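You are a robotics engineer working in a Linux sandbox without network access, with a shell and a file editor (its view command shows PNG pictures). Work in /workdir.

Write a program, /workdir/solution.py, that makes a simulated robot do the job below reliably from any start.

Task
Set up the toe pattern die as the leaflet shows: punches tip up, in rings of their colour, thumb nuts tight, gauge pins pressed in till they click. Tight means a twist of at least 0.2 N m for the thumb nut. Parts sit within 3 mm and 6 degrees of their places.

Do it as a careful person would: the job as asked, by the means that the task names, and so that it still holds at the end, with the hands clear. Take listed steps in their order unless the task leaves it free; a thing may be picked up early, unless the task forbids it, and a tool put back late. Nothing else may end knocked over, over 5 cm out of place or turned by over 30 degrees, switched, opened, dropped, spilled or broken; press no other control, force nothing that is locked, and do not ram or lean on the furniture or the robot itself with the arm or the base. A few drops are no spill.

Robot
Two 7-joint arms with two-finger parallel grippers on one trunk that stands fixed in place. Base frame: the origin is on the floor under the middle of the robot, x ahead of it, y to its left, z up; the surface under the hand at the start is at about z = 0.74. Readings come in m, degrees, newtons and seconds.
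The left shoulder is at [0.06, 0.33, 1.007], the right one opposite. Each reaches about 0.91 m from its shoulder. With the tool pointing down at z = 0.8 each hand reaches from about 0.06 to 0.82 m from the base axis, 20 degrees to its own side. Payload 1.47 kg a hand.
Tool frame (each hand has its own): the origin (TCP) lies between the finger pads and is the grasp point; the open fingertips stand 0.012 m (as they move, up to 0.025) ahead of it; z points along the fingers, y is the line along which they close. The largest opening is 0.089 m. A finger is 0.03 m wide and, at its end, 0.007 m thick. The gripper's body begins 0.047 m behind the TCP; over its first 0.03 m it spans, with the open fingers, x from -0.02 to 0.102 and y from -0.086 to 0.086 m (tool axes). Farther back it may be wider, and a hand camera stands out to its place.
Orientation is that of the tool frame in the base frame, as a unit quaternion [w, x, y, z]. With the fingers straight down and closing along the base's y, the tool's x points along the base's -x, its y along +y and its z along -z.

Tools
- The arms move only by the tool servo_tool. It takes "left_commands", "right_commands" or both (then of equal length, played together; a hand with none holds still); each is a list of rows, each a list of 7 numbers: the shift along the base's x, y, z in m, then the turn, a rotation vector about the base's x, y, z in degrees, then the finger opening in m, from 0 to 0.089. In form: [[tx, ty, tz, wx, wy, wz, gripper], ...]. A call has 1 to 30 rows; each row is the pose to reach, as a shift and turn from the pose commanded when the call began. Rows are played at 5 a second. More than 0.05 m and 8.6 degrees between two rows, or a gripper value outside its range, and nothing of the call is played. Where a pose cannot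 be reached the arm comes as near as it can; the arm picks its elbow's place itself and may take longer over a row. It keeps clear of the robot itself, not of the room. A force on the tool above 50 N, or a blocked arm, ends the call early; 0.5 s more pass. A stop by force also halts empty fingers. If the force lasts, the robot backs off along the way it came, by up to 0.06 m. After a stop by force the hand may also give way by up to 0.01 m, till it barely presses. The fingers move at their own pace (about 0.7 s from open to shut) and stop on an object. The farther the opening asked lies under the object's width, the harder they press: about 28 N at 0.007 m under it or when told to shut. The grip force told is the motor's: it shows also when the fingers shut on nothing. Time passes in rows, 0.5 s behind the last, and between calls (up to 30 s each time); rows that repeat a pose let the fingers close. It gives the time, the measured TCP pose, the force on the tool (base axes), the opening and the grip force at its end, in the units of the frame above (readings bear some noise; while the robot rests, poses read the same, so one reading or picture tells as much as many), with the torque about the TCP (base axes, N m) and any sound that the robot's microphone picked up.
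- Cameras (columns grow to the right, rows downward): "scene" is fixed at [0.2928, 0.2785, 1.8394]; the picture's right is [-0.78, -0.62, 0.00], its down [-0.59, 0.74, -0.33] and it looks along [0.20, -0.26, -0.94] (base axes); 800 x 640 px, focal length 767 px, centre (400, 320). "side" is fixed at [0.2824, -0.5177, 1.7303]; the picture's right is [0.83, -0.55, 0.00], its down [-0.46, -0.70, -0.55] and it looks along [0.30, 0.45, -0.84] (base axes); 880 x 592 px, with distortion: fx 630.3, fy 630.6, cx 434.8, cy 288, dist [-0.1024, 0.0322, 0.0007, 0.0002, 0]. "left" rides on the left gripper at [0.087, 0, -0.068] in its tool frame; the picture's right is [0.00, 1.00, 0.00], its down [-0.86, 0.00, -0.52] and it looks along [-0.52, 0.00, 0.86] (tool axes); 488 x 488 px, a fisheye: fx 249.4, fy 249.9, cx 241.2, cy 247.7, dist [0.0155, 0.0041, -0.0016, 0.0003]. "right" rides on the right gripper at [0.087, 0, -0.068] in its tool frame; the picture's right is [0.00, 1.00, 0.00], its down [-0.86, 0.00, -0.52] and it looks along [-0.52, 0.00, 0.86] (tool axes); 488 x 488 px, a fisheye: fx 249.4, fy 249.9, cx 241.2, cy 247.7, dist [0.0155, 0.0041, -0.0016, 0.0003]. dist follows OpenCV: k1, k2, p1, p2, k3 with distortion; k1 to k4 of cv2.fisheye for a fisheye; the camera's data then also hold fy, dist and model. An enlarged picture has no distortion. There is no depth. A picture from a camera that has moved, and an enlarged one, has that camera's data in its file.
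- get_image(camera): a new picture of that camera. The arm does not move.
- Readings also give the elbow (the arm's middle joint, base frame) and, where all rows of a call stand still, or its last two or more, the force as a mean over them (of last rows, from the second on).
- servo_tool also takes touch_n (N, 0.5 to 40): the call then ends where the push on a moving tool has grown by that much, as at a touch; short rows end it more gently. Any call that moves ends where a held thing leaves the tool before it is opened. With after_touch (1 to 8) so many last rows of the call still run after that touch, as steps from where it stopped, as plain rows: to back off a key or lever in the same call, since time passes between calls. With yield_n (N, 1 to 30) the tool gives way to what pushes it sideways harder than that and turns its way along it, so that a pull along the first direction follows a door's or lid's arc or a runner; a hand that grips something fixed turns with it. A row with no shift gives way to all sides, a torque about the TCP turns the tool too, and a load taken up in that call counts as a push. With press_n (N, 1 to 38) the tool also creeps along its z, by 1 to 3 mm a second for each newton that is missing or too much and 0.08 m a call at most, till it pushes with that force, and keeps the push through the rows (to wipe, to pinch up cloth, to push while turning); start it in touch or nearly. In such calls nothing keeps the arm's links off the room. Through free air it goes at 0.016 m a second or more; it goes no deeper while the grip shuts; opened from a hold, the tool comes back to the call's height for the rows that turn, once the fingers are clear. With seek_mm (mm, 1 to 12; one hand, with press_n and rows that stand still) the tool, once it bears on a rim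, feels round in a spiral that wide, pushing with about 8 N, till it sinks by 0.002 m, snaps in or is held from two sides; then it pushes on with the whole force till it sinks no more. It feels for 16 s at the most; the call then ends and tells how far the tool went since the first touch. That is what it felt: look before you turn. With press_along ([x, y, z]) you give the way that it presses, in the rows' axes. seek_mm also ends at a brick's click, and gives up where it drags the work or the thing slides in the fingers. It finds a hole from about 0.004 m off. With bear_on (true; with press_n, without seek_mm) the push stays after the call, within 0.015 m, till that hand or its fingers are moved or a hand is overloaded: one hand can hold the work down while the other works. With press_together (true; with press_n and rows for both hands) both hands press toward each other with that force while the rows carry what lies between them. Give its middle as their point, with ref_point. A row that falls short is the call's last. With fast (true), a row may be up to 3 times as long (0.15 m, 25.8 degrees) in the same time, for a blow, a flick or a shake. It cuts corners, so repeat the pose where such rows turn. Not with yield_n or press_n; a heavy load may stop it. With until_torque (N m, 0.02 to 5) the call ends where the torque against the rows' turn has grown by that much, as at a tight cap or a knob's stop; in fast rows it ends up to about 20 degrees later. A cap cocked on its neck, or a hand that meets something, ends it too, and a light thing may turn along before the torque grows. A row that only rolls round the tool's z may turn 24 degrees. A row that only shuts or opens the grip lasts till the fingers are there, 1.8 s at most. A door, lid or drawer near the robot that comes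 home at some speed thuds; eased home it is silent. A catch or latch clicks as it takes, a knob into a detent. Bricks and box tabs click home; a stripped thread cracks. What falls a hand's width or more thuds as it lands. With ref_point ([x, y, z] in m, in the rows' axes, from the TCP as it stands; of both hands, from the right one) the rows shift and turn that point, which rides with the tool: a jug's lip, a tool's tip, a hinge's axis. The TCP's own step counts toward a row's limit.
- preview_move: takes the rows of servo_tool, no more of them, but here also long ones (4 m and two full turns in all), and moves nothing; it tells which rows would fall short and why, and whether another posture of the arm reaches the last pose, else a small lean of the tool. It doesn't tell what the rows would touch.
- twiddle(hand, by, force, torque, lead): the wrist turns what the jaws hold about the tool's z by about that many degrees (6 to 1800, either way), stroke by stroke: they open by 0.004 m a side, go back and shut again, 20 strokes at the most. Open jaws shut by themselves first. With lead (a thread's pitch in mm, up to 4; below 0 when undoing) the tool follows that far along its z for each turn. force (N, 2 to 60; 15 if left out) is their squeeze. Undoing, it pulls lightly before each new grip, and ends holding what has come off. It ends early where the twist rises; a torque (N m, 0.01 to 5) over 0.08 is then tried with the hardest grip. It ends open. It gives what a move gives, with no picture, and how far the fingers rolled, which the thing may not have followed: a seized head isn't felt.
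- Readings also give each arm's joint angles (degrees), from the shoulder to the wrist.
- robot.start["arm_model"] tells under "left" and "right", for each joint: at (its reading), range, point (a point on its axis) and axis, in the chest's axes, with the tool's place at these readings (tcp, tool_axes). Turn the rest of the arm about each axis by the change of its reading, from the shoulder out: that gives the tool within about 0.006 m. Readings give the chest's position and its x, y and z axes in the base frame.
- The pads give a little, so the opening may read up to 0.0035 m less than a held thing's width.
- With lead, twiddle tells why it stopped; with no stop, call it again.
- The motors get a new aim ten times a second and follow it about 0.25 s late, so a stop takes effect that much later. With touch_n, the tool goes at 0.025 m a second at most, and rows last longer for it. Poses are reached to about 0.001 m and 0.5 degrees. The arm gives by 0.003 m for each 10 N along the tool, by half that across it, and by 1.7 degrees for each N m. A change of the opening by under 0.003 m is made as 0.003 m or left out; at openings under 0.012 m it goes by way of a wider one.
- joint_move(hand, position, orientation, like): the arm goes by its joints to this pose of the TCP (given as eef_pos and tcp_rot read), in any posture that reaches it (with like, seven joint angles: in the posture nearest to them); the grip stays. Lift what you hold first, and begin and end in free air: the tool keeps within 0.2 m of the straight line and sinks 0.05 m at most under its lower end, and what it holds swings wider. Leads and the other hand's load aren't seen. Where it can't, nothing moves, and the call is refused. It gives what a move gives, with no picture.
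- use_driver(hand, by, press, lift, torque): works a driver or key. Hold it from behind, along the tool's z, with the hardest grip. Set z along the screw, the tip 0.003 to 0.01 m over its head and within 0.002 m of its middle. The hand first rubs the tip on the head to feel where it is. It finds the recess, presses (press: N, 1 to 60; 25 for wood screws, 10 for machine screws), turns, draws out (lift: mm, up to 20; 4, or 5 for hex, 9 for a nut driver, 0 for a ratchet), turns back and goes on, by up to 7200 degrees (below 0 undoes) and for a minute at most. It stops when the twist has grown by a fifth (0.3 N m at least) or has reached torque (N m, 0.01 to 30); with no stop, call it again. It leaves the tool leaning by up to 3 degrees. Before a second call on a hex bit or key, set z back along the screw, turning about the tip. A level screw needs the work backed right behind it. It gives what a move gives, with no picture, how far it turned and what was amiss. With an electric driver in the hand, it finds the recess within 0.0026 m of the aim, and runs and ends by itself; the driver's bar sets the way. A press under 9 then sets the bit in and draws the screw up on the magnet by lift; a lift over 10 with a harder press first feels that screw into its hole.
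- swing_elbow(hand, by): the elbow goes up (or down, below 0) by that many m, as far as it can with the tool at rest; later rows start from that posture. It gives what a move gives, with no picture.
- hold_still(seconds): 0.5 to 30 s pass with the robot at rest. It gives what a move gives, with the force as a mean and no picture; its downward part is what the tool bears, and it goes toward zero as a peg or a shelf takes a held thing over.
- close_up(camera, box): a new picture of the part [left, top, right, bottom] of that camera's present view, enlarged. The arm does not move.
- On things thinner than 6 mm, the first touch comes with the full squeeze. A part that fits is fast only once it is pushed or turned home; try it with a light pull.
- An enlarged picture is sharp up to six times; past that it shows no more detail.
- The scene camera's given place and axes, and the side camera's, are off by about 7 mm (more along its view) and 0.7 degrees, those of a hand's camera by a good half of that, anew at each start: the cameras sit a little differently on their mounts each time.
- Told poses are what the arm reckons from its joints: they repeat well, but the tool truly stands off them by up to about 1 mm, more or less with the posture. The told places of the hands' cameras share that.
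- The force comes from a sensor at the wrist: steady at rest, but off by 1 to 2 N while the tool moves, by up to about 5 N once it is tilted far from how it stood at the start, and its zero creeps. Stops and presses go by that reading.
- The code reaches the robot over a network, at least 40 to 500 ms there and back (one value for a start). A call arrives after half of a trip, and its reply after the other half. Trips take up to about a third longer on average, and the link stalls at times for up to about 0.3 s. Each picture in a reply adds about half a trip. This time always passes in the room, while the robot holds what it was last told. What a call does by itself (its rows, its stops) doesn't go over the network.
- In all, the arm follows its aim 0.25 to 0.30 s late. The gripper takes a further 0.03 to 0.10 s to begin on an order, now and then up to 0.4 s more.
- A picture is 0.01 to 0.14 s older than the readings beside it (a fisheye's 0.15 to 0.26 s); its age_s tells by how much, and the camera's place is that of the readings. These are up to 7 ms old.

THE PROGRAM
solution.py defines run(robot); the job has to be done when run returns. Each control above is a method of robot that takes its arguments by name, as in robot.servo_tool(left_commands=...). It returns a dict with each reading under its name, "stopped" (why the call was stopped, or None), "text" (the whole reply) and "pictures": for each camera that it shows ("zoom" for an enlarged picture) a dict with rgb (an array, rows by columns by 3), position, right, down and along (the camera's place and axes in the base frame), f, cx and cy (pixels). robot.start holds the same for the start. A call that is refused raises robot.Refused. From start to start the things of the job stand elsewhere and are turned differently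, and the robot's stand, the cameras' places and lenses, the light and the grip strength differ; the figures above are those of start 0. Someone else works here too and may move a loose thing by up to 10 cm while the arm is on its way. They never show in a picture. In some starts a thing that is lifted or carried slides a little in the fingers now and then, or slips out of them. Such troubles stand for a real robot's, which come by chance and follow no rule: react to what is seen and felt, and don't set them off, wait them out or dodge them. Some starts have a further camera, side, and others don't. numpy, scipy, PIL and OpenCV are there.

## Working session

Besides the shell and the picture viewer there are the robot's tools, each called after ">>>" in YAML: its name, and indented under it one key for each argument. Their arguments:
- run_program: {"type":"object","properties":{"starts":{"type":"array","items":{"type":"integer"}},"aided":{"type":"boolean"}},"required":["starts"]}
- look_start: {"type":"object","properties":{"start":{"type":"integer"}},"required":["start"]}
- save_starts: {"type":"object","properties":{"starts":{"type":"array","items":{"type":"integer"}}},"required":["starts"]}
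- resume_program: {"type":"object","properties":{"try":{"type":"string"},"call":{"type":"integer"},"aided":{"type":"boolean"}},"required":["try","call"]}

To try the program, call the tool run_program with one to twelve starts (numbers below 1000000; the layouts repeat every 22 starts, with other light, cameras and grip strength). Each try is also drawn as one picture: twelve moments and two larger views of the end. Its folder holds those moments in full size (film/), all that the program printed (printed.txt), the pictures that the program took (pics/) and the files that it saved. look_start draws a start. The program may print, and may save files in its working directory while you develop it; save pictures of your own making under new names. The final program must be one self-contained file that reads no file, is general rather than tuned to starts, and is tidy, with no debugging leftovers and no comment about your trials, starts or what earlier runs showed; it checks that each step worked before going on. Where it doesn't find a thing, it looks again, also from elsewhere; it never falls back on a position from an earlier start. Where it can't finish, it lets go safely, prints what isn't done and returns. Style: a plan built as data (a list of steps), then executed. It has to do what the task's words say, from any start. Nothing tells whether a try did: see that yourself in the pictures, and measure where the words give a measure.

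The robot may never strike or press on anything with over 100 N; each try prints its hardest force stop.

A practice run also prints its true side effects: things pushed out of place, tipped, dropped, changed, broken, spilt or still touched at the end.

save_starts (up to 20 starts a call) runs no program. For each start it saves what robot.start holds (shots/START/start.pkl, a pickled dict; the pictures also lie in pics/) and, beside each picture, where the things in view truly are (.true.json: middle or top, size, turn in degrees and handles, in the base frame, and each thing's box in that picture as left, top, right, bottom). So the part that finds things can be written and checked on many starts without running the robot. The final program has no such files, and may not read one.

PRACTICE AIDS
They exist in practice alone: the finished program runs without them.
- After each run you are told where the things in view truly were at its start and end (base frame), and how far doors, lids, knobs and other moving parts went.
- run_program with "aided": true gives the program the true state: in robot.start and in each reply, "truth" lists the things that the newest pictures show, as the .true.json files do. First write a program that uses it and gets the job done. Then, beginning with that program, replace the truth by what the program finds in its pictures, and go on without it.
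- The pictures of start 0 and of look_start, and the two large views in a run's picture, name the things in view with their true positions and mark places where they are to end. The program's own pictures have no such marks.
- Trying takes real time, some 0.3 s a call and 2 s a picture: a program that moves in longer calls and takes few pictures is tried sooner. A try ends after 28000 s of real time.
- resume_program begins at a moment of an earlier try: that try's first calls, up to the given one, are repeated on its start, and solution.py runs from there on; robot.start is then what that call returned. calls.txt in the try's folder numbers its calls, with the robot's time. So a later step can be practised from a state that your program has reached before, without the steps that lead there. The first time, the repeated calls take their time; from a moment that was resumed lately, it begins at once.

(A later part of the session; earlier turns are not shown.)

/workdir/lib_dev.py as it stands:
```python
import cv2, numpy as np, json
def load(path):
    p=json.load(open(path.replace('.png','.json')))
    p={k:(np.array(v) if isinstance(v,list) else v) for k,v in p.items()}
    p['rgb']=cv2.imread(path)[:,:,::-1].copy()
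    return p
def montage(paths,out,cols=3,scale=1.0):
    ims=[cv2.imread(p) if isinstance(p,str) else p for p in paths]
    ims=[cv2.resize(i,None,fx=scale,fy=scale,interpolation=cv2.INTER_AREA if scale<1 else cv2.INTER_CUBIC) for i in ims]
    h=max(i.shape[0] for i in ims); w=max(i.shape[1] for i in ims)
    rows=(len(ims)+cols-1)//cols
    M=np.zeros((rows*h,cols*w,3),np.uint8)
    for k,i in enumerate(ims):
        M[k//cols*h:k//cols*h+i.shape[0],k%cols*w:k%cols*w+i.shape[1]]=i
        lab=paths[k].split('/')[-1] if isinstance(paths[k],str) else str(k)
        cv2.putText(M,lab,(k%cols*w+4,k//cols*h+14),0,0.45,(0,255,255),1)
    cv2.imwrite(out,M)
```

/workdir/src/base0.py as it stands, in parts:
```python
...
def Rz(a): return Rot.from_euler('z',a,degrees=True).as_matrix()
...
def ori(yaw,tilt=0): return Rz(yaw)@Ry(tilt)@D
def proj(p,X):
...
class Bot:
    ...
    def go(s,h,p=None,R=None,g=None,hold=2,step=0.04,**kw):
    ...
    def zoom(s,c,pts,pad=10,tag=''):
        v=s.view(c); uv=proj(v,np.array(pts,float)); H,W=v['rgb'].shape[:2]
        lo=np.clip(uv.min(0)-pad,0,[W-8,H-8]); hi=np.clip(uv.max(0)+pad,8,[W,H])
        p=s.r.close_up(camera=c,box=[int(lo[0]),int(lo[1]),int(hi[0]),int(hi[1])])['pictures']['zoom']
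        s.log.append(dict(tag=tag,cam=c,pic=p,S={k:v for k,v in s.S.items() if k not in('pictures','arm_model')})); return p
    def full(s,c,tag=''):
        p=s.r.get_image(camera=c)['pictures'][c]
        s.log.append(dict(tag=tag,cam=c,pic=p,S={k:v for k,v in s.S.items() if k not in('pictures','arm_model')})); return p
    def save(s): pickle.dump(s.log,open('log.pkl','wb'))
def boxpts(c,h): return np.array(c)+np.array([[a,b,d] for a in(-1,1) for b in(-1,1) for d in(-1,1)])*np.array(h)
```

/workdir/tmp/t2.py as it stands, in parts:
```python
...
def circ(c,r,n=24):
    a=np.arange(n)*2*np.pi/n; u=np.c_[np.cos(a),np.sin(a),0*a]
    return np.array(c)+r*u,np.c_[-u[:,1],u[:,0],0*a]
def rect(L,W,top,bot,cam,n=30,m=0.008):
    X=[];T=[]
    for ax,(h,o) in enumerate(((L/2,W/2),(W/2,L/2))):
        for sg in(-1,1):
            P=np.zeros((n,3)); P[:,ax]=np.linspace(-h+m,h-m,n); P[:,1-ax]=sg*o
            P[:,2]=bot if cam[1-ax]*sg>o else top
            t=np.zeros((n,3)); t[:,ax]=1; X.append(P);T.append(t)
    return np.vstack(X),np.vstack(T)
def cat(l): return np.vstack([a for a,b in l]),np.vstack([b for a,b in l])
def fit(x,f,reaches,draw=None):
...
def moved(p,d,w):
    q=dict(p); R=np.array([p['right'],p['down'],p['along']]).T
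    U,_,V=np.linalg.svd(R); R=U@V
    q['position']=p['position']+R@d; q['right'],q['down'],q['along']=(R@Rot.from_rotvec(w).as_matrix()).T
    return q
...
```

View /workdir/tmp/b.png

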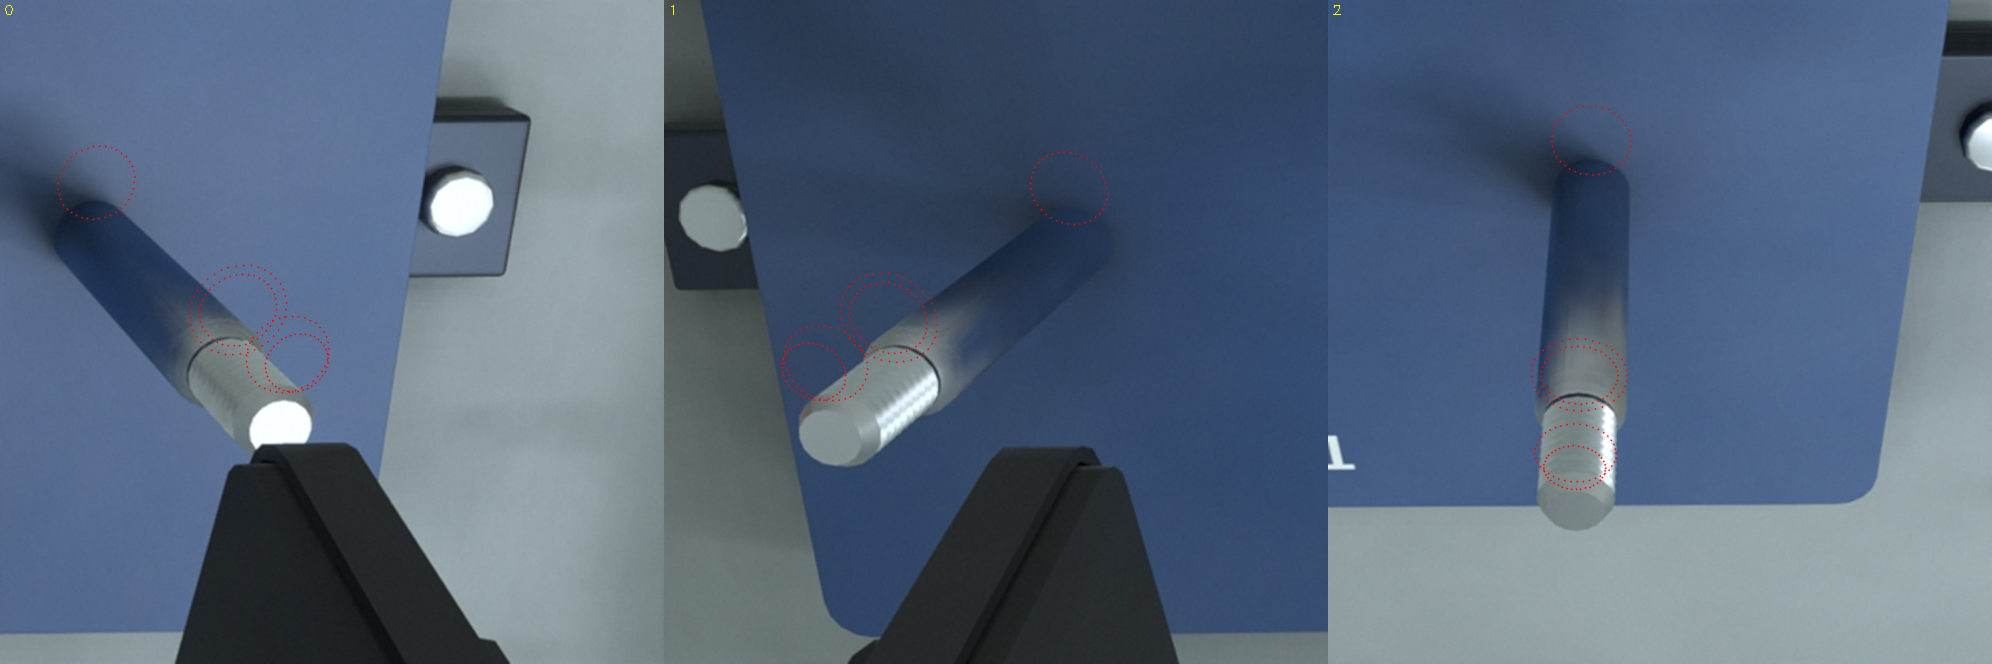

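```bash
cd /workdir; cat > tmp/t4.py <<'EOF'
import sys; sys.path.insert(0,'tmp')
import t2
from t2 import *
t2.OFF=-0.5
V=[l['pic'] for l in L if l['tag']=='die' and l['cam']=='right' and 'model' not in l['pic']]
def f(x):
    out=[]
    for p in V:
        q=moved(p,x[:3],x[3:6]); c=x[6:9]; R=Rz(x[9])
        cam=R.T@(q['position']-c)
        m=[rect(x[10],x[11],0,0.74-c[2],cam),circ([x[12],x[13],0],x[14]),circ([x[12],-x[13],0],x[14])]
        X,T=cat(m)
        out.append((q,X@R.T+c,T@R.T))
    return out
x=np.load('tmp/cal0.npy'); x[12:]=[.0475,.045,.004]
x=fit(x,f,[3,2,2,1.5]); print(np.round(x*1e3,2))
np.save('tmp/cal0.npy',x)
def draw(q,circles,k=2):
    im=cv2.resize(q['rgb'][...,::-1],None,fx=k,fy=k,interpolation=cv2.INTER_CUBIC)
    for c,r in circles:
        for u in proj(q,circ(c,r,40)[0]): cv2.circle(im,tuple(int(v) for v in u*k),1,(0,0,255),-1)
    return im
ims=[]
for l in L:
    if l['tag']=='stud':
        q=moved(l['pic'],x[:3],x[3:6]); k=len(ims); c=x[6:9]+[-.0075,[-.082,.082,-.082][k],0]
        ims.append(draw(q,[(c+[0,0,z],r) for z,r in((0,.005),(.042,.005),(.044,.004),(.056,.004),(.058,.003))]))
montage(ims,'tmp/b.png',3,0.68)
B=[moved(l['pic'],x[:3],x[3:6]) for l in L if l['tag']=='block']
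def g(y):
    out=[]
    for q in B:
        c=y[:3]; R=Rz(y[3]); cam=R.T@(q['position']-c)
        X,T=rect(y[4],y[5],0,0.74-c[2],cam); out.append((q,X@R.T+c,T@R.T))
    return out
y=fit(np.array([.57,-.307,.762,0,.11,.19]),g,[20,12,6,3,2],'tmp/a.png'); print(np.round(y*1e3,2))
EOF
python3 tmp/t4.py
cat src/base0.py > solution.py; cat >> solution.py <<'EOF'
def run(robot):
    b=Bot(robot)
    b.go('left',[0.35,0.35,1.0],ori(45))
    b.go('right',[0.55,-0.3,0.92],ori(-90))
    b.go('right',[0.55,-0.3,0.92],ori(-180))
    # reach by small steps
    for tilt,z,ang in ((0,0.84,30),(0,0.84,-15),(20,0.84,-15)):
        u=np.array([np.cos(np.radians(ang)),np.sin(np.radians(ang)),0])
        s=np.array([0.06,-0.33,z+0.05])
        b.go('right',s+0.6*u,ori(-180+ang,tilt))
        for d in np.arange(0.69,0.73,0.005)+(0.07 if tilt else 0):
            T=s+d*u-[0,0,0.05]
            print(tilt,ang,round(d,3),robot.preview_move(right_commands=[[*map(float,T-b.p['right']),0,0,0,0.05]])['text'])
    u=np.array([np.cos(np.radians(-15)),np.sin(np.radians(-15)),0]); s=np.array([0.06,-0.33,0.84])
    b.go('right',s+0.6*u,ori(-195,0))
    for d in (0.68,0.69,0.70,0.705,0.71,0.715,0.72):
        b.go('right',s+d*u)
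    b.go('right',s+0.6*u+[0,0,0.05],ori(-180,0))
    # side views of the parts: camera on the near side, leaning outwards
    b.go('right',[0.50,-0.30,0.88],ori(-90,0))
    for T,tag,h in (([0.53,-0.227,0.775],'medium',.012),([0.53,-0.267,0.775],'small',.012),([0.57,-0.307,0.775],'large',.012),([0.61,-0.227,0.785],'pin',.028)):
        b.go('right',np.array(T)+[0,-0.02,0.085 if tag=='pin' else 0.075],ori(-90,-20))
        b.zoom('right',boxpts(T,[.006,.006,h]),tag=tag)
    b.go('right',[0.45,-0.15,0.88],ori(-90,0))
    b.zoom('scene',boxpts([0.42,-0.17,0.75],[.05,.05,.01]),tag='s')
    b.go('right',[0.42,-0.17,0.82],ori(-90,0))
    b.zoom('right',boxpts([0.42,-0.17,0.75],[.04,.04,.01]),tag='nut')
    b.go('right',[0.42,-0.17,0.80],ori(-90,-30))
    b.zoom('right',boxpts([0.42,-0.17,0.75],[.04,.04,.01]),tag='nut')
    b.go('right',[0.42,-0.17,0.90],ori(-90,0))
    b.go('right',[0.685,-0.157,0.85],ori(-90,0))
    b.zoom('right',boxpts([0.685,-0.157,0.75],[.015,.015,.01]),tag='spring')
    b.go('right',[0.685,-0.157,0.83],ori(-180,15))
    b.zoom('right',boxpts([0.685,-0.157,0.75],[.015,.015,.01]),tag='spring')
    b.go('right',[0.6,-0.1,0.95],ori(-180,15))
    b.full('right','leaf')
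    b.full('scene','leaf'); b.full('side','leaf')
    b.save()
EOF
```

```text
med 0.1225546254191027 1155
[-6.4000e-01  1.0000e+00 -4.3000e-01  9.1000e-01  6.4200e+00  6.2200e+00
  6.2568e+02 -1.0160e+01  7.6061e+02  7.0810e+01  1.3494e+02  2.4996e+02
  4.7470e+01  4.5080e+01  4.0800e+00]
med 0.16197498677657368 323
[ 571.15 -306.88  758.65  309.97  119.9   200.13]
```

>>> run_program:
  starts: [0]

```text
start 0: the program ran to its end; ended at 69 s after 66 calls; force stops 0; side effects: none; picture: runs/007_start0/film.png
truly, at the start (base frame, m): backing plate middle [0.619, 0.324, 0.762], turned -63.0 degrees; punch holder middle [0.699, 0.365, 0.769], turned -63.0 degrees; stripper plate middle [0.539, 0.283, 0.763], turned -63.0 degrees; large punch middle [0.57, -0.307, 0.765], turned -90.0 degrees; medium punch middle [0.53, -0.227, 0.765], turned -90.0 degrees; medium punch middle [0.57, -0.347, 0.765], turned -90.0 degrees; medium punch middle [0.61, -0.267, 0.765], turned -90.0 degrees; medium punch middle [0.53, -0.387, 0.765], turned -90.0 degrees; small punch middle [0.53, -0.267, 0.765], turned -90.0 degrees; small punch middle [0.53, -0.307, 0.765], turned -90.0 degrees; small punch middle [0.53, -0.347, 0.765], turned -90.0 degrees; small punch middle [0.57, -0.227, 0.765], turned -90.0 degrees; small punch middle [0.57, -0.267, 0.765], turned -90.0 degrees; small punch middle [0.57, -0.387, 0.765], turned -90.0 degrees; urethane spring middle [0.72, 0.017, 0.748], turned 61.0 degrees; urethane spring middle [0.685, -0.157, 0.748], turned 120.0 degrees
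truly, at the end (base frame, m): backing plate middle [0.619, 0.324, 0.762], turned -63.0 degrees; punch holder middle [0.699, 0.365, 0.769], turned -63.0 degrees; stripper plate middle [0.539, 0.283, 0.763], turned -63.0 degrees; large punch middle [0.57, -0.307, 0.765], turned -90.0 degrees; medium punch middle [0.53, -0.227, 0.765], turned -90.0 degrees; medium punch middle [0.57, -0.347, 0.765], turned -90.0 degrees; medium punch middle [0.61, -0.267, 0.765], turned -90.0 degrees; medium punch middle [0.53, -0.387, 0.765], turned -90.0 degrees; small punch middle [0.53, -0.267, 0.765], turned -90.0 degrees; small punch middle [0.53, -0.307, 0.765], turned -90.0 degrees; small punch middle [0.53, -0.347, 0.765], turned -90.0 degrees; small punch middle [0.57, -0.227, 0.765], turned -90.0 degrees; small punch middle [0.57, -0.267, 0.765], turned -90.0 degrees; small punch middle [0.57, -0.387, 0.765], turned -90.0 degrees; urethane spring middle [0.72, 0.017, 0.748], turned 61.0 degrees; urethane spring middle [0.685, -0.157, 0.748], turned 120.0 degrees
.2  0.1 -0.2] 0.0888 [0.0, -0.3, -0.3] [4.2, 65.0, -46.2, 49.0, 41.6, 78.7, -14.4] []
go right [ 0.741  -0.5125  0.84  ] err [-0.6 -0.  -0.1] [-0.2  0.1 -0.2] 0.0888 [0.0, 0.0, 0.0] [2.7, 66.4, -45.7, 45.6, 41.6, 79.9, -13.5] []
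go right [ 0.7458 -0.5138  0.84  ] err [-0.   0.4  0.2] [-0.2  0.1 -0.2] 0.0888 [0.3, -0.2, -0.1] [0.4, 68.5, -45.1, 40.4, 41.5, 81.7, -12.1] []
go right [ 0.7506 -0.5151  0.84  ] err [ 0.2 -0.2 -0.2] [-0.2  0.1 -0.2] 0.0888 [0.2, 0.0, 0.0] [-2.6, 71.2, -44.2, 33.7, 41.4, 83.9, -10.3] []
go right [ 0.7555 -0.5163  0.84  ] err [-1.   0.6  0. ] [-0.1  0.   0.1] 0.0888 [0.1, -0.2, -0.2] [-8.2, 76.3, -42.2, 20.4, 40.7, 88.3, -6.9] []
go right [ 0.6396 -0.4853  0.89  ] err [-0.1  0.6  0.6] [-0.   0.1 -0. ] 0.0888 [0.3, -0.1, 0.0] [27.1, 43.9, -58.1, 88.4, 38.8, 69.8, -37.6] []
go right [ 0.5  -0.3   0.88] err [-0.1  0.5 -0.4] [ 0.  -0.2 -0.2] 0.0888 [0.0, -0.2, -0.3] [60.7, 2.1, -56.9, 131.1, 2.4, 47.6, -87.6] []
go right [ 0.53  -0.247  0.85 ] err [ 0.2  0.  -0.5] [-0.1 -0.1  0.1] 0.0888 [-0.1, 0.0, -0.1] [68.3, 23.6, -54.1, 120.0, -0.4, 51.1, -74.0] []
go right [ 0.53  -0.287  0.85 ] err [ 0.  -0.4  0.3] [ 0.  -0.1  0. ] 0.0888 [0.1, 0.0, 0.1] [65.8, 21.5, -55.7, 123.0, -2.7, 48.6, -76.8] []
go right [ 0.57  -0.327  0.85 ] err [-0.1  0.2  0. ] [-0.  -0.1  0.1] 0.0888 [0.0, 0.0, -0.1] [55.1, 27.3, -51.7, 116.0, 1.6, 48.6, -84.8] []
go right [ 0.61  -0.247  0.87 ] err [-0.2 -0.1 -0.3] [ 0.  -0.1  0.1] 0.0888 [0.1, 0.0, -0.1] [54.6, 34.8, -47.2, 99.9, 6.0, 59.3, -81.3] []
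go right [ 0.45 -0.15  0.88] err [ 0.   0.  -0.1] [ 0.2 -0.1 -0. ] 0.0888 [0.2, -0.3, -0.2] [73.4, -1.4, -48.6, 133.4, -1.2, 47.3, -64.3] []
go right [ 0.42 -0.17  0.82] err [-0.1 -0.7  0.3] [ 0.2 -0.1 -0. ] 0.0888 [0.0, -0.1, 0.0] [71.9, 0.4, -48.0, 144.0, 0.6, 35.5, -66.6] []
go right [ 0.42 -0.17  0.8 ] err [-0.3  0.5 -0.1] [-0.2 -0.  -0. ] 0.0888 [0.3, -0.2, -0.2] [81.8, 21.5, -46.8, 129.9, -11.2, 53.4, -47.3] []
go right [ 0.42 -0.17  0.9 ] err [-0.3  0.1 -0.3] [-0.2 -0.   0.2] 0.0888 [0.1, -0.3, -0.2] [79.1, -15.7, -53.5, 138.4, -16.2, 52.4, -53.4] []
go right [ 0.685 -0.157  0.85 ] err [ 0.  -0.1 -0.3] [ 0.1  0.2 -0.2] 0.0888 [0.3, 0.1, 0.1] [42.6, 49.9, -42.2, 74.8, 33.8, 68.0, -91.7] []
go right [ 0.685 -0.157  0.83 ] err [-0.3  0.2  0.6] [ 0.1  0.1 -0.1] 0.0888 [0.1, -0.3, 0.0] [61.4, 52.2, -57.9, 94.4, 53.2, 47.6, -13.5] []
go right [ 0.6  -0.1   0.95] err [0.1 0.4 0. ] [ 0.1  0.1 -0.1] 0.0888 [0.1, -0.2, -0.2] [87.4, 38.3, -76.3, 104.6, 40.4, 55.1, -1.3] []
```

```bash
cd /workdir; D=$(ls -d runs/*/ | tail -1); cat $D/printed.txt | cut -c1-200; python3 -c "
from lib_dev import *
import pickle
L=pickle.load(open('$D/log.pkl','rb'))
montage([l['pic']['rgb'][...,::-1].copy() for l in L if l['cam']=='right'],'tmp/c.png',4)
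"
```

```text
go left [0.35 0.35 1.  ] err [ 0.1 -0.4  0.1] [0.1 0.1 0. ] 0.0888 [0.1, 0.3, 0.1] [34.4, -43.7, -29.4, 143.1, -20.4, 77.6, -118.0] []
go right [ 0.55 -0.3   0.92] err [-0.1  0.3 -0.3] [ 0.  -0.2 -0. ] 0.0888 [-0.2, 0.1, -0.5] [58.3, 12.1, -57.7, 116.8, 12.2, 57.2, -95.4] []
go right [ 0.55 -0.3   0.92] err [ 0.7  0.1 -0.3] [ 0.  -0.2 -0. ] 0.0888 [-0.1, -0.1, 0.0] [70.5, 19.8, -72.6, 116.1, 22.0, 59.5, -12.6] []
go right [ 0.5796 -0.03    0.89  ] err [ 0.3 -0.1 -0.2] [0.  0.4 0.1] 0.0888 [0.0, -0.2, 0.0] [66.1, 38.9, -48.2, 88.7, 30.8, 66.7, -18.6] []
0 30 0.69 every row is in reach
0 30 0.695 every row is in reach
0 30 0.7 every row is in reach
0 30 0.705 every row is in reach
0 30 0.71 every row is in reach
0 30 0.715 every row is in reach
0 30 0.72 every row is in reach
0 30 0.725 right hand would fall short: row 1 (row 1: the arm is stretched; short by 0.006 m and 0.0 degrees; no clear posture reaches the last pose from here; it does with the tool turned by [8.0, -1
0 30 0.73 right hand would fall short: row 1 (row 1: the arm is stretched; short by 0.012 m and 0.0 degrees; no clear posture reaches the last pose from here; it does with the tool turned by [8.0, -13
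go right [ 0.6396 -0.4853  0.89  ] err [0.1 0.4 0.5] [-0.1  0.2  0.2] 0.0888 [0.1, -0.1, -0.1] [26.8, 43.8, -57.8, 88.1, 38.5, 70.0, -22.6] []
0 -15 0.69 every row is in reach
0 -15 0.695 every row is in reach
0 -15 0.7 every row is in reach
0 -15 0.705 every row is in reach
0 -15 0.71 every row is in reach
0 -15 0.715 every row is in reach
0 -15 0.72 every row is in reach
0 -15 0.725 right hand would fall short: row 1 (row 1: the arm is stretched; short by 0.006 m and 0.0 degrees; no clear posture reaches the last pose from here; it does with the tool turned by [-4.0, 
0 -15 0.73 right hand would fall short: row 1 (row 1: the arm is stretched; short by 0.012 m and 0.0 degrees; no clear posture reaches the last pose from here; it does with the tool turned by [-4.0, -
go right [ 0.6396 -0.4853  0.89  ] err [-0.3  0.2  0.3] [-0.   0.1 -0.1] 0.0888 [-0.1, 0.0, -0.2] [40.3, 33.9, -61.6, 111.4, 48.3, 38.9, -31.6] []
20 -15 0.76 every row is in reach
20 -15 0.765 every row is in reach
20 -15 0.77 every row is in reach
20 -15 0.775 every row is in reach
20 -15 0.78 every row is in reach
20 -15 0.785 every row is in reach
20 -15 0.79 every row is in reach
20 -15 0.795 every row is in reach
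20 -15 0.8 every row is in reach
go right [ 0.6396 -0.4853  0.84  ] err [ 0.4  0.1 -0.3] [-0.2  0.1 -0.2] 0.0888 [0.1, 0.1, 0.2] [25.8, 47.1, -54.6, 91.1, 41.4, 64.1, -23.9] []
go right [ 0.7168 -0.506   0.84  ] err [-0.   0.1 -0.2] [-0.2  0.1 -0.3] 0.0888 [-0.1, -0.1, -0.1] [9.7, 60.2, -47.9, 60.8, 41.8, 74.7, -17.3] []
go right [ 0.7265 -0.5086  0.84  ] err [ 0.1  0.2 -0.2] [-0.2  0.1 -0.2] 0.0888 [0.0, -0.3, -0.1] [7.1, 62.4, -47.1, 55.4, 41.7, 76.5, -16.0] []
go right [ 0.7361 -0.5112  0.84  ] err [-0.2 -0.3  0. ] [-0.2  0.1 -0.2] 0.0888 [0.0, -0.3, -0.3] [4.2, 65.0, -46.2, 49.0, 41.6, 78.7, -14.4] []
go right [ 0.741  -0.5125  0.84  ] err [-0.6 -0.  -0.1] [-0.2  0.1 -0.2] 0.0888 [0.0, 0.0, 0.0] [2.7, 66.4, -45.7, 45.6, 41.6, 79.9, -13.5] []
go right [ 0.7458 -0.5138  0.84  ] err [-0.   0.4  0.2] [-0.2  0.1 -0.2] 0.0888 [0.3, -0.2, -0.1] [0.4, 68.5, -45.1, 40.4, 41.5, 81.7, -12.1] []
go right [ 0.7506 -0.5151  0.84  ] err [ 0.2 -0.2 -0.2] [-0.2  0.1 -0.2] 0.0888 [0.2, 0.0, 0.0] [-2.6, 71.2, -44.2, 33.7, 41.4, 83.9, -10.3] []
go right [ 0.7555 -0.5163  0.84  ] err [-1.   0.6  0. ] [-0.1  0.   0.1] 0.0888 [0.1, -0.2, -0.2] [-8.2, 76.3, -42.2, 20.4, 40.7, 88.3, -6.9] []
go right [ 0.6396 -0.4853  0.89  ] err [-0.1  0.6  0.6] [-0.   0.1 -0. ] 0.0888 [0.3, -0.1, 0.0] [27.1, 43.9, -58.1, 88.4, 38.8, 69.8, -37.6] []
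go right [ 0.5  -0.3   0.88] err [-0.1  0.5 -0.4] [ 0.  -0.2 -0.2] 0.0888 [0.0, -0.2, -0.3] [60.7, 2.1, -56.9, 131.1, 2.4, 47.6, -87.6] []
go right [ 0.53  -0.247  0.85 ] err [ 0.2  0.  -0.5] [-0.1 -0.1  0.1] 0.0888 [-0.1, 0.0, -0.1] [68.3, 23.6, -54.1, 120.0, -0.4, 51.1, -74.0] []
go right [ 0.53  -0.287  0.85 ] err [ 0.  -0.4  0.3] [ 0.  -0.1  0. ] 0.0888 [0.1, 0.0, 0.1] [65.8, 21.5, -55.7, 123.0, -2.7, 48.6, -76.8] []
go right [ 0.57  -0.327  0.85 ] err [-0.1  0.2  0. ] [-0.  -0.1  0.1] 0.0888 [0.0, 0.0, -0.1] [55.1, 27.3, -51.7, 116.0, 1.6, 48.6, -84.8] []
go right [ 0.61  -0.247  0.87 ] err [-0.2 -0.1 -0.3] [ 0.  -0.1  0.1] 0.0888 [0.1, 0.0, -0.1] [54.6, 34.8, -47.2, 99.9, 6.0, 59.3, -81.3] []
go right [ 0.45 -0.15  0.88] err [ 0.   0.  -0.1] [ 0.2 -0.1 -0. ] 0.0888 [0.2, -0.3, -0.2] [73.4, -1.4, -48.6, 133.4, -1.2, 47.3, -64.3] []
go right [ 0.42 -0.17  0.82] err [-0.1 -0.7  0.3] [ 0.2 -0.1 -0. ] 0.0888 [0.0, -0.1, 0.0] [71.9, 0.4, -48.0, 144.0, 0.6, 35.5, -66.6] []
go right [ 0.42 -0.17  0.8 ] err [-0.3  0.5 -0.1] [-0.2 -0.  -0. ] 0.0888 [0.3, -0.2, -0.2] [81.8, 21.5, -46.8, 129.9, -11.2, 53.4, -47.3] []
go right [ 0.42 -0.17  0.9 ] err [-0.3  0.1 -0.3] [-0.2 -0.   0.2] 0.0888 [0.1, -0.3, -0.2] [79.1, -15.7, -53.5, 138.4, -16.2, 52.4, -53.4] []
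go right [ 0.685 -0.157  0.85 ] err [ 0.  -0.1 -0.3] [ 0.1  0.2 -0.2] 0.0888 [0.3, 0.1, 0.1] [42.6, 49.9, -42.2, 74.8, 33.8, 68.0, -91.7] []
go right [ 0.685 -0.157  0.83 ] err [-0.3  0.2  0.6] [ 0.1  0.1 -0.1] 0.0888 [0.1, -0.3, 0.0] [61.4, 52.2, -57.9, 94.4, 53.2, 47.6, -13.5] []
go right [ 0.6  -0.1   0.95] err [0.1 0.4 0. ] [ 0.1  0.1 -0.1] 0.0888 [0.1, -0.2, -0.2] [87.4, 38.3, -76.3, 104.6, 40.4, 55.1, -1.3] []
```

View /workdir/tmp/b.png

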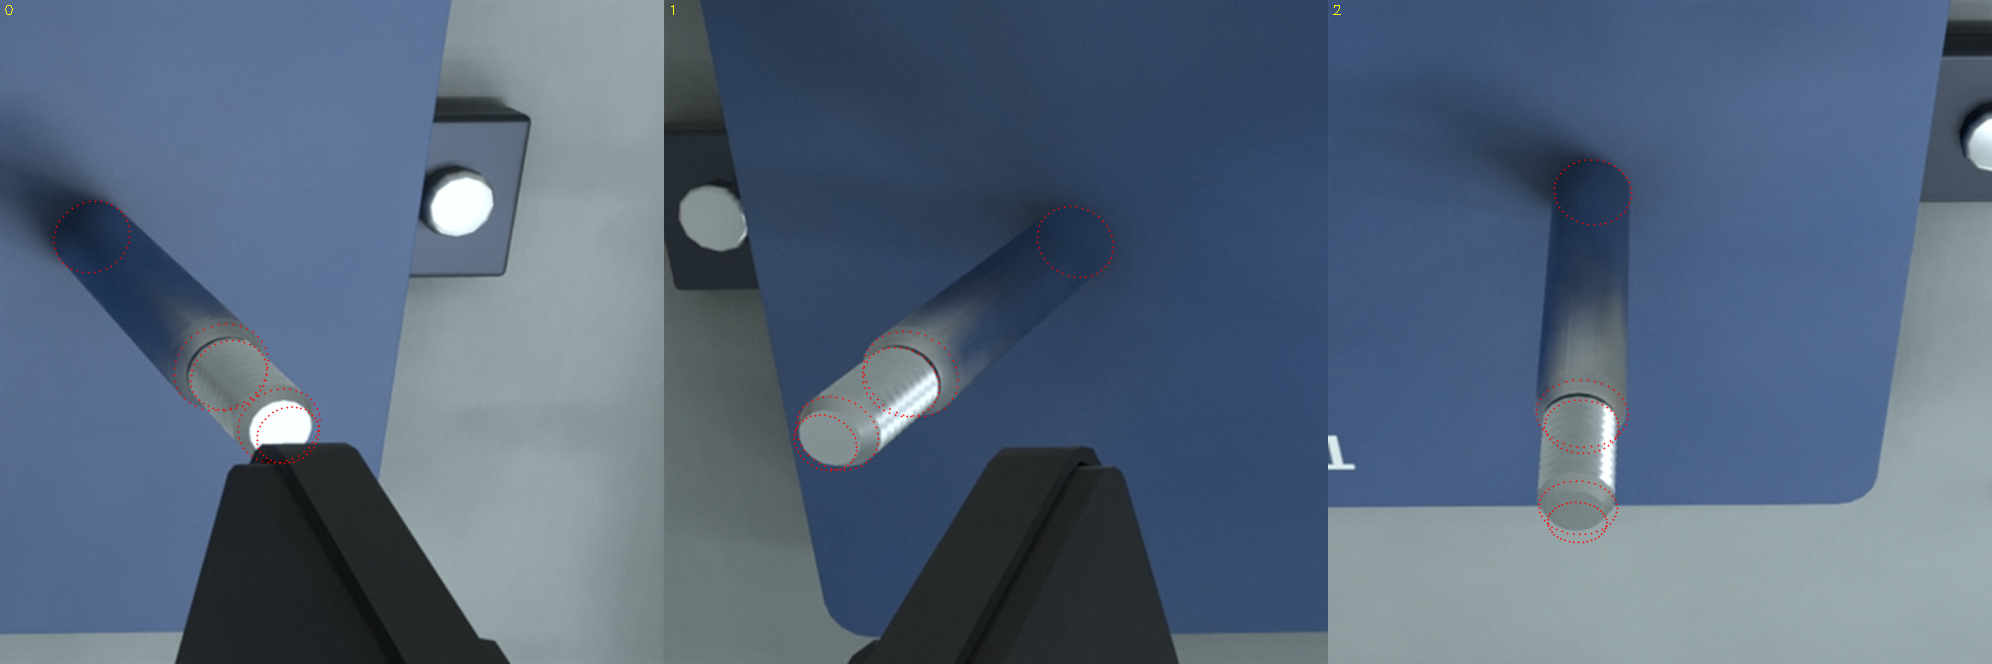

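View /workdir/tmp/c.png

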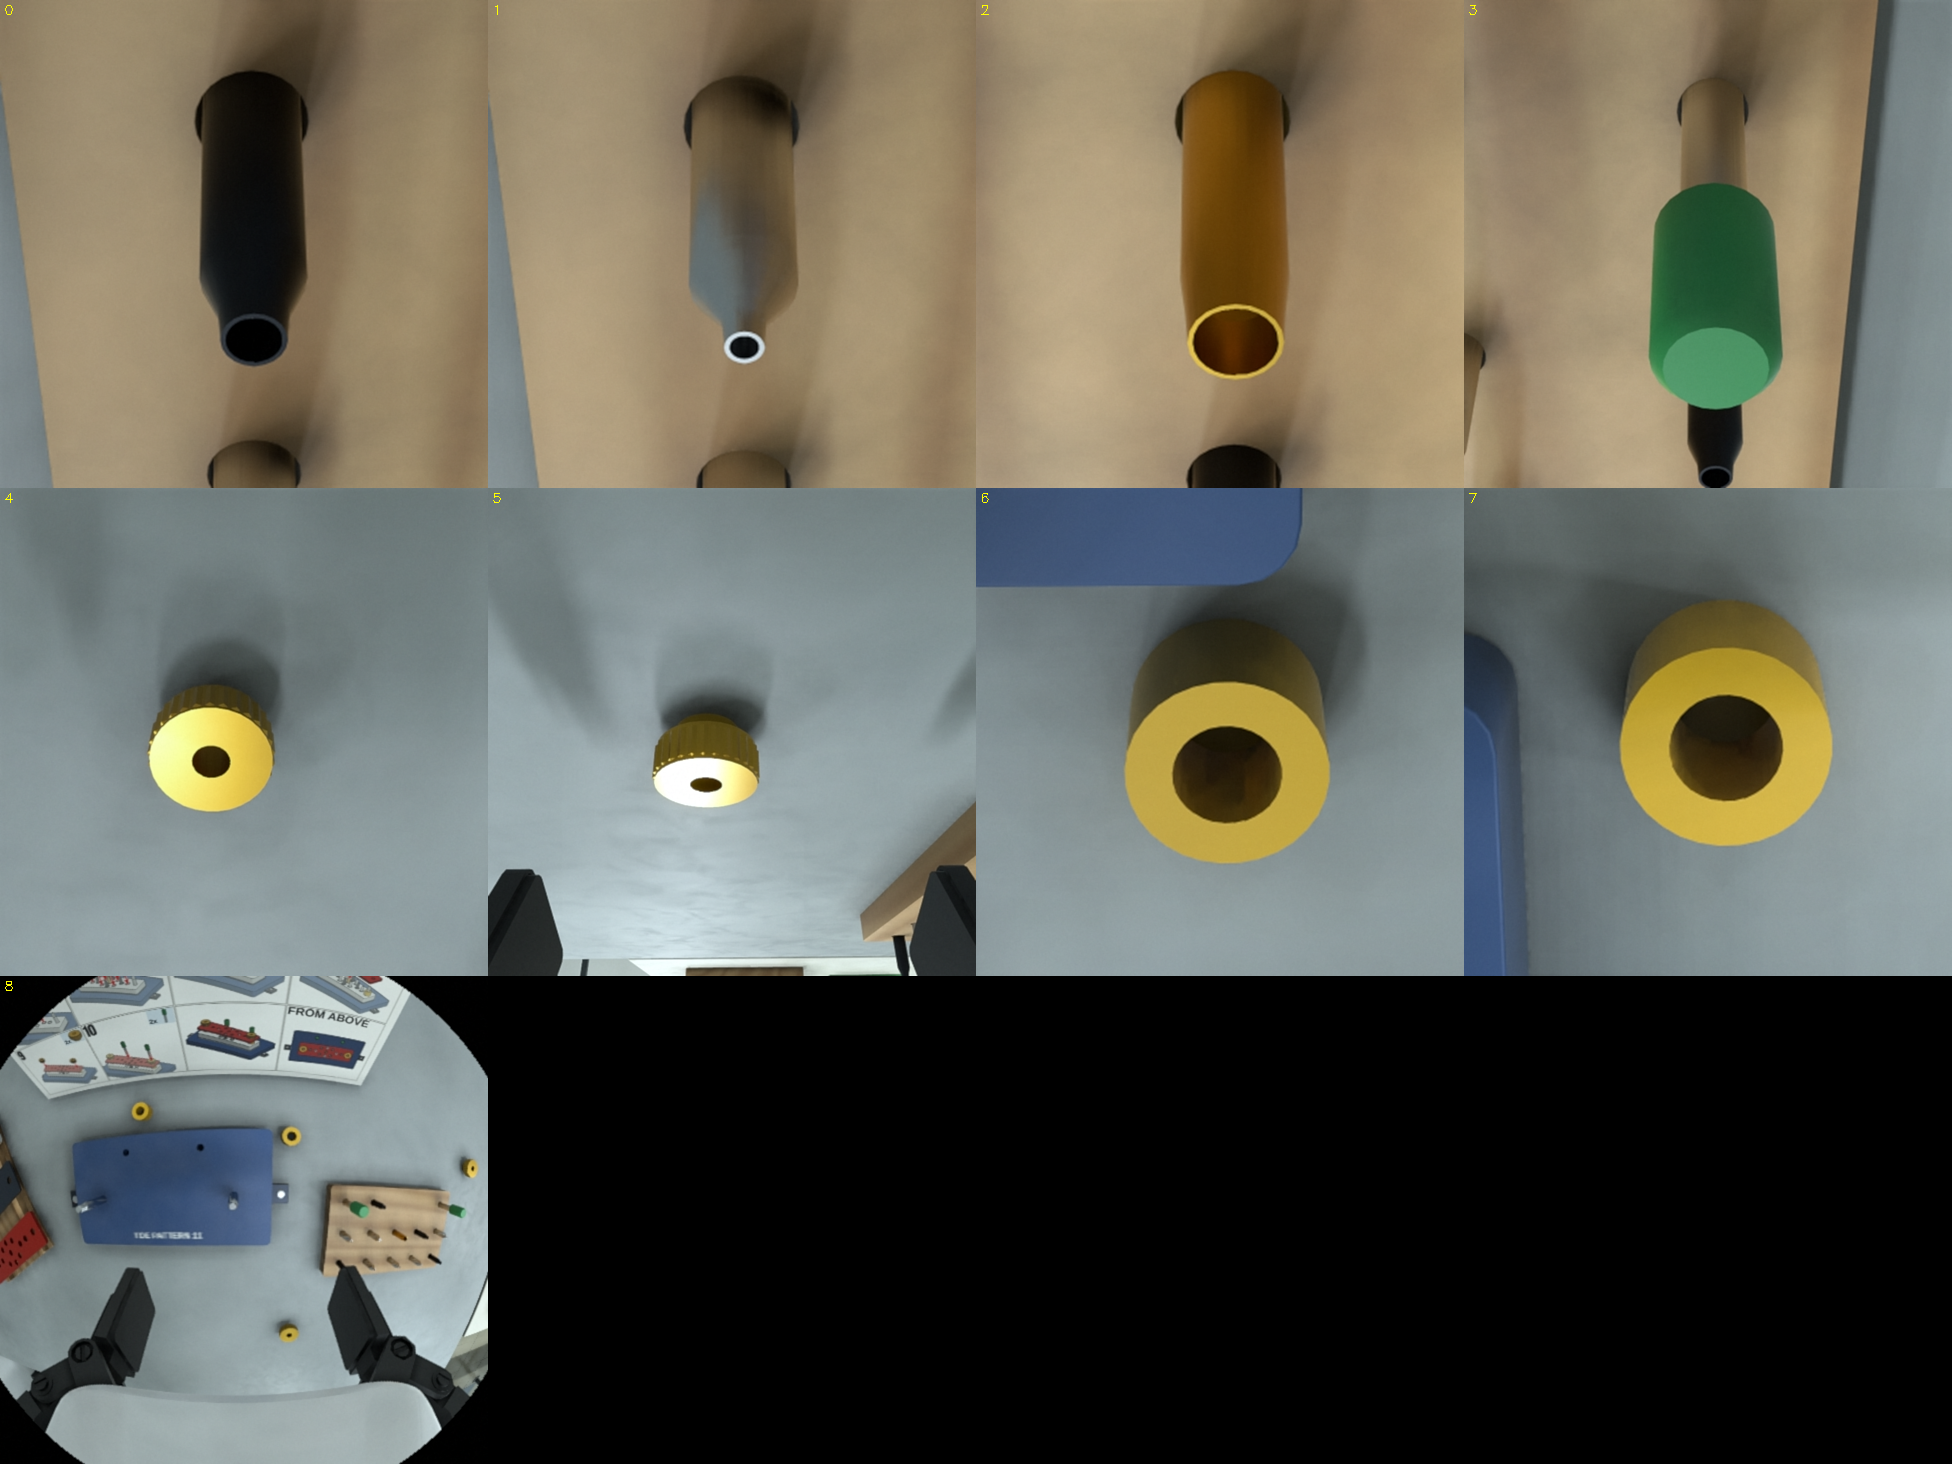

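```bash
cd /workdir; cat > tmp/t5.py <<'EOF'
import sys; sys.path.insert(0,'tmp')
import t2
from t2 import *
t2.OFF=-0.5
x=np.load('tmp/cal0.npy')
L=pickle.load(open('runs/007_start0/log.pkl','rb'))
V=[(l['tag'],moved(l['pic'],x[:3],x[3:6])) for l in L if l['cam']=='right']
def ray(p,u,v):
    d=(u-p['cx'])/p['f']*p['right']+(v-p['cy'])/p['f']*p['down']+p['along']; return d/np.linalg.norm(d)
def hit(p,u,v,z):
    d=ray(p,u,v); return p['position']+d*(z-p['position'][2])/d[2]
def draw(q,circles,k=2):
    im=cv2.resize(q['rgb'][...,::-1],None,fx=k,fy=k,interpolation=cv2.INTER_CUBIC)
    for c,r in circles:
        for u in proj(q,circ(c,r,50)[0]): cv2.circle(im,tuple(int(v) for v in u*k),1,(0,0,255),-1)
    return im
def ring(qs,c,rs,freez=False,reach=(8,4,2)):
    def f(y):
        cc=[y[0],y[1],y[2] if freez else c[2]]
        return [(q,*cat([circ(cc,r,60) for r in y[3:]])) for q in qs]
    y=fit(np.r_[c,rs],f,reach); print(np.round(y*1e3,2)); return y
ims=[]
for k,(uv,r) in enumerate((((254,339),[.0025]),((256,347),[.0015]),((259,342),[.0035]))):
    q=V[k][1]; c=hit(q,*uv,0.7855); y=ring([q],c,r,reach=(3,2)); c=np.r_[y[:2],0.7855]
    ims.append(draw(q,[(c,y[3]),(c-[0,0,.002],y[3]),(c-[0,0,.007],.004),(c-[0,0,.027],.004),(c-[0,0,.027],.0045)]))
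q=V[3][1]; b=hit(q,249,112,0.7585); print(b)
ims.append(draw(q,[(b,.0045),(b+[0,0,.022],.007),(b+[0,0,.044],.007),(b+[0,0,.046],.0055)]))
montage(ims,'tmp/a.png',4,0.5)
y=ring([V[6][1],V[7][1]],hit(V[6][1],251,285,0.7565),[.0105,.0056],True,(20,10,4,2))
y=ring([V[4][1],V[5][1]],hit(V[4][1],211,271,0.756),[.013,.004],True,(8,4,2,2))
c=y[:3]
montage([draw(q,[(c,y[3]),(c,y[4]),(c-[0,0,.010],.0135),([*c[:2],0.7405],.008)],4)[700:1400,500:1300] for q in (V[4][1],V[5][1])],'tmp/b.png',2)
# leaflet corners
s=[l['pic'] for l in L if l['tag']=='leaf']
montage([p['rgb'][...,::-1].copy() for p in s[1:]],'tmp/c.png',2)
EOF
python3 tmp/t5.py; python3 -c "
from lib_dev import *
a=cv2.imread('tmp/a.png'); b=cv2.imread('tmp/b.png'); c=cv2.imread('tmp/c.png')
W=1952; P=lambda i:np.pad(i,((0,0),(0,W-i.shape[1]),(0,0)))
cv2.imwrite('tmp/a.png',np.vstack([P(a),P(b),P(c)]))"
```

```text
med 0.10502734757372263 57
[ 530.82 -226.95  862.31    2.41]
med 0.04219315721777685 60
[ 530.98 -267.09 -317.26    1.43]
med 0.11900466058759604 59
[ 570.92 -307.08  561.78    3.4 ]
[ 0.61044851 -0.22656259  0.7585    ]
med 0.17894702897156903 194
[ 686.14 -157.16  756.57   10.51    5.61]
med 0.14502809859645666 240
[ 412.27 -169.18  758.12   13.73    4.22]
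```

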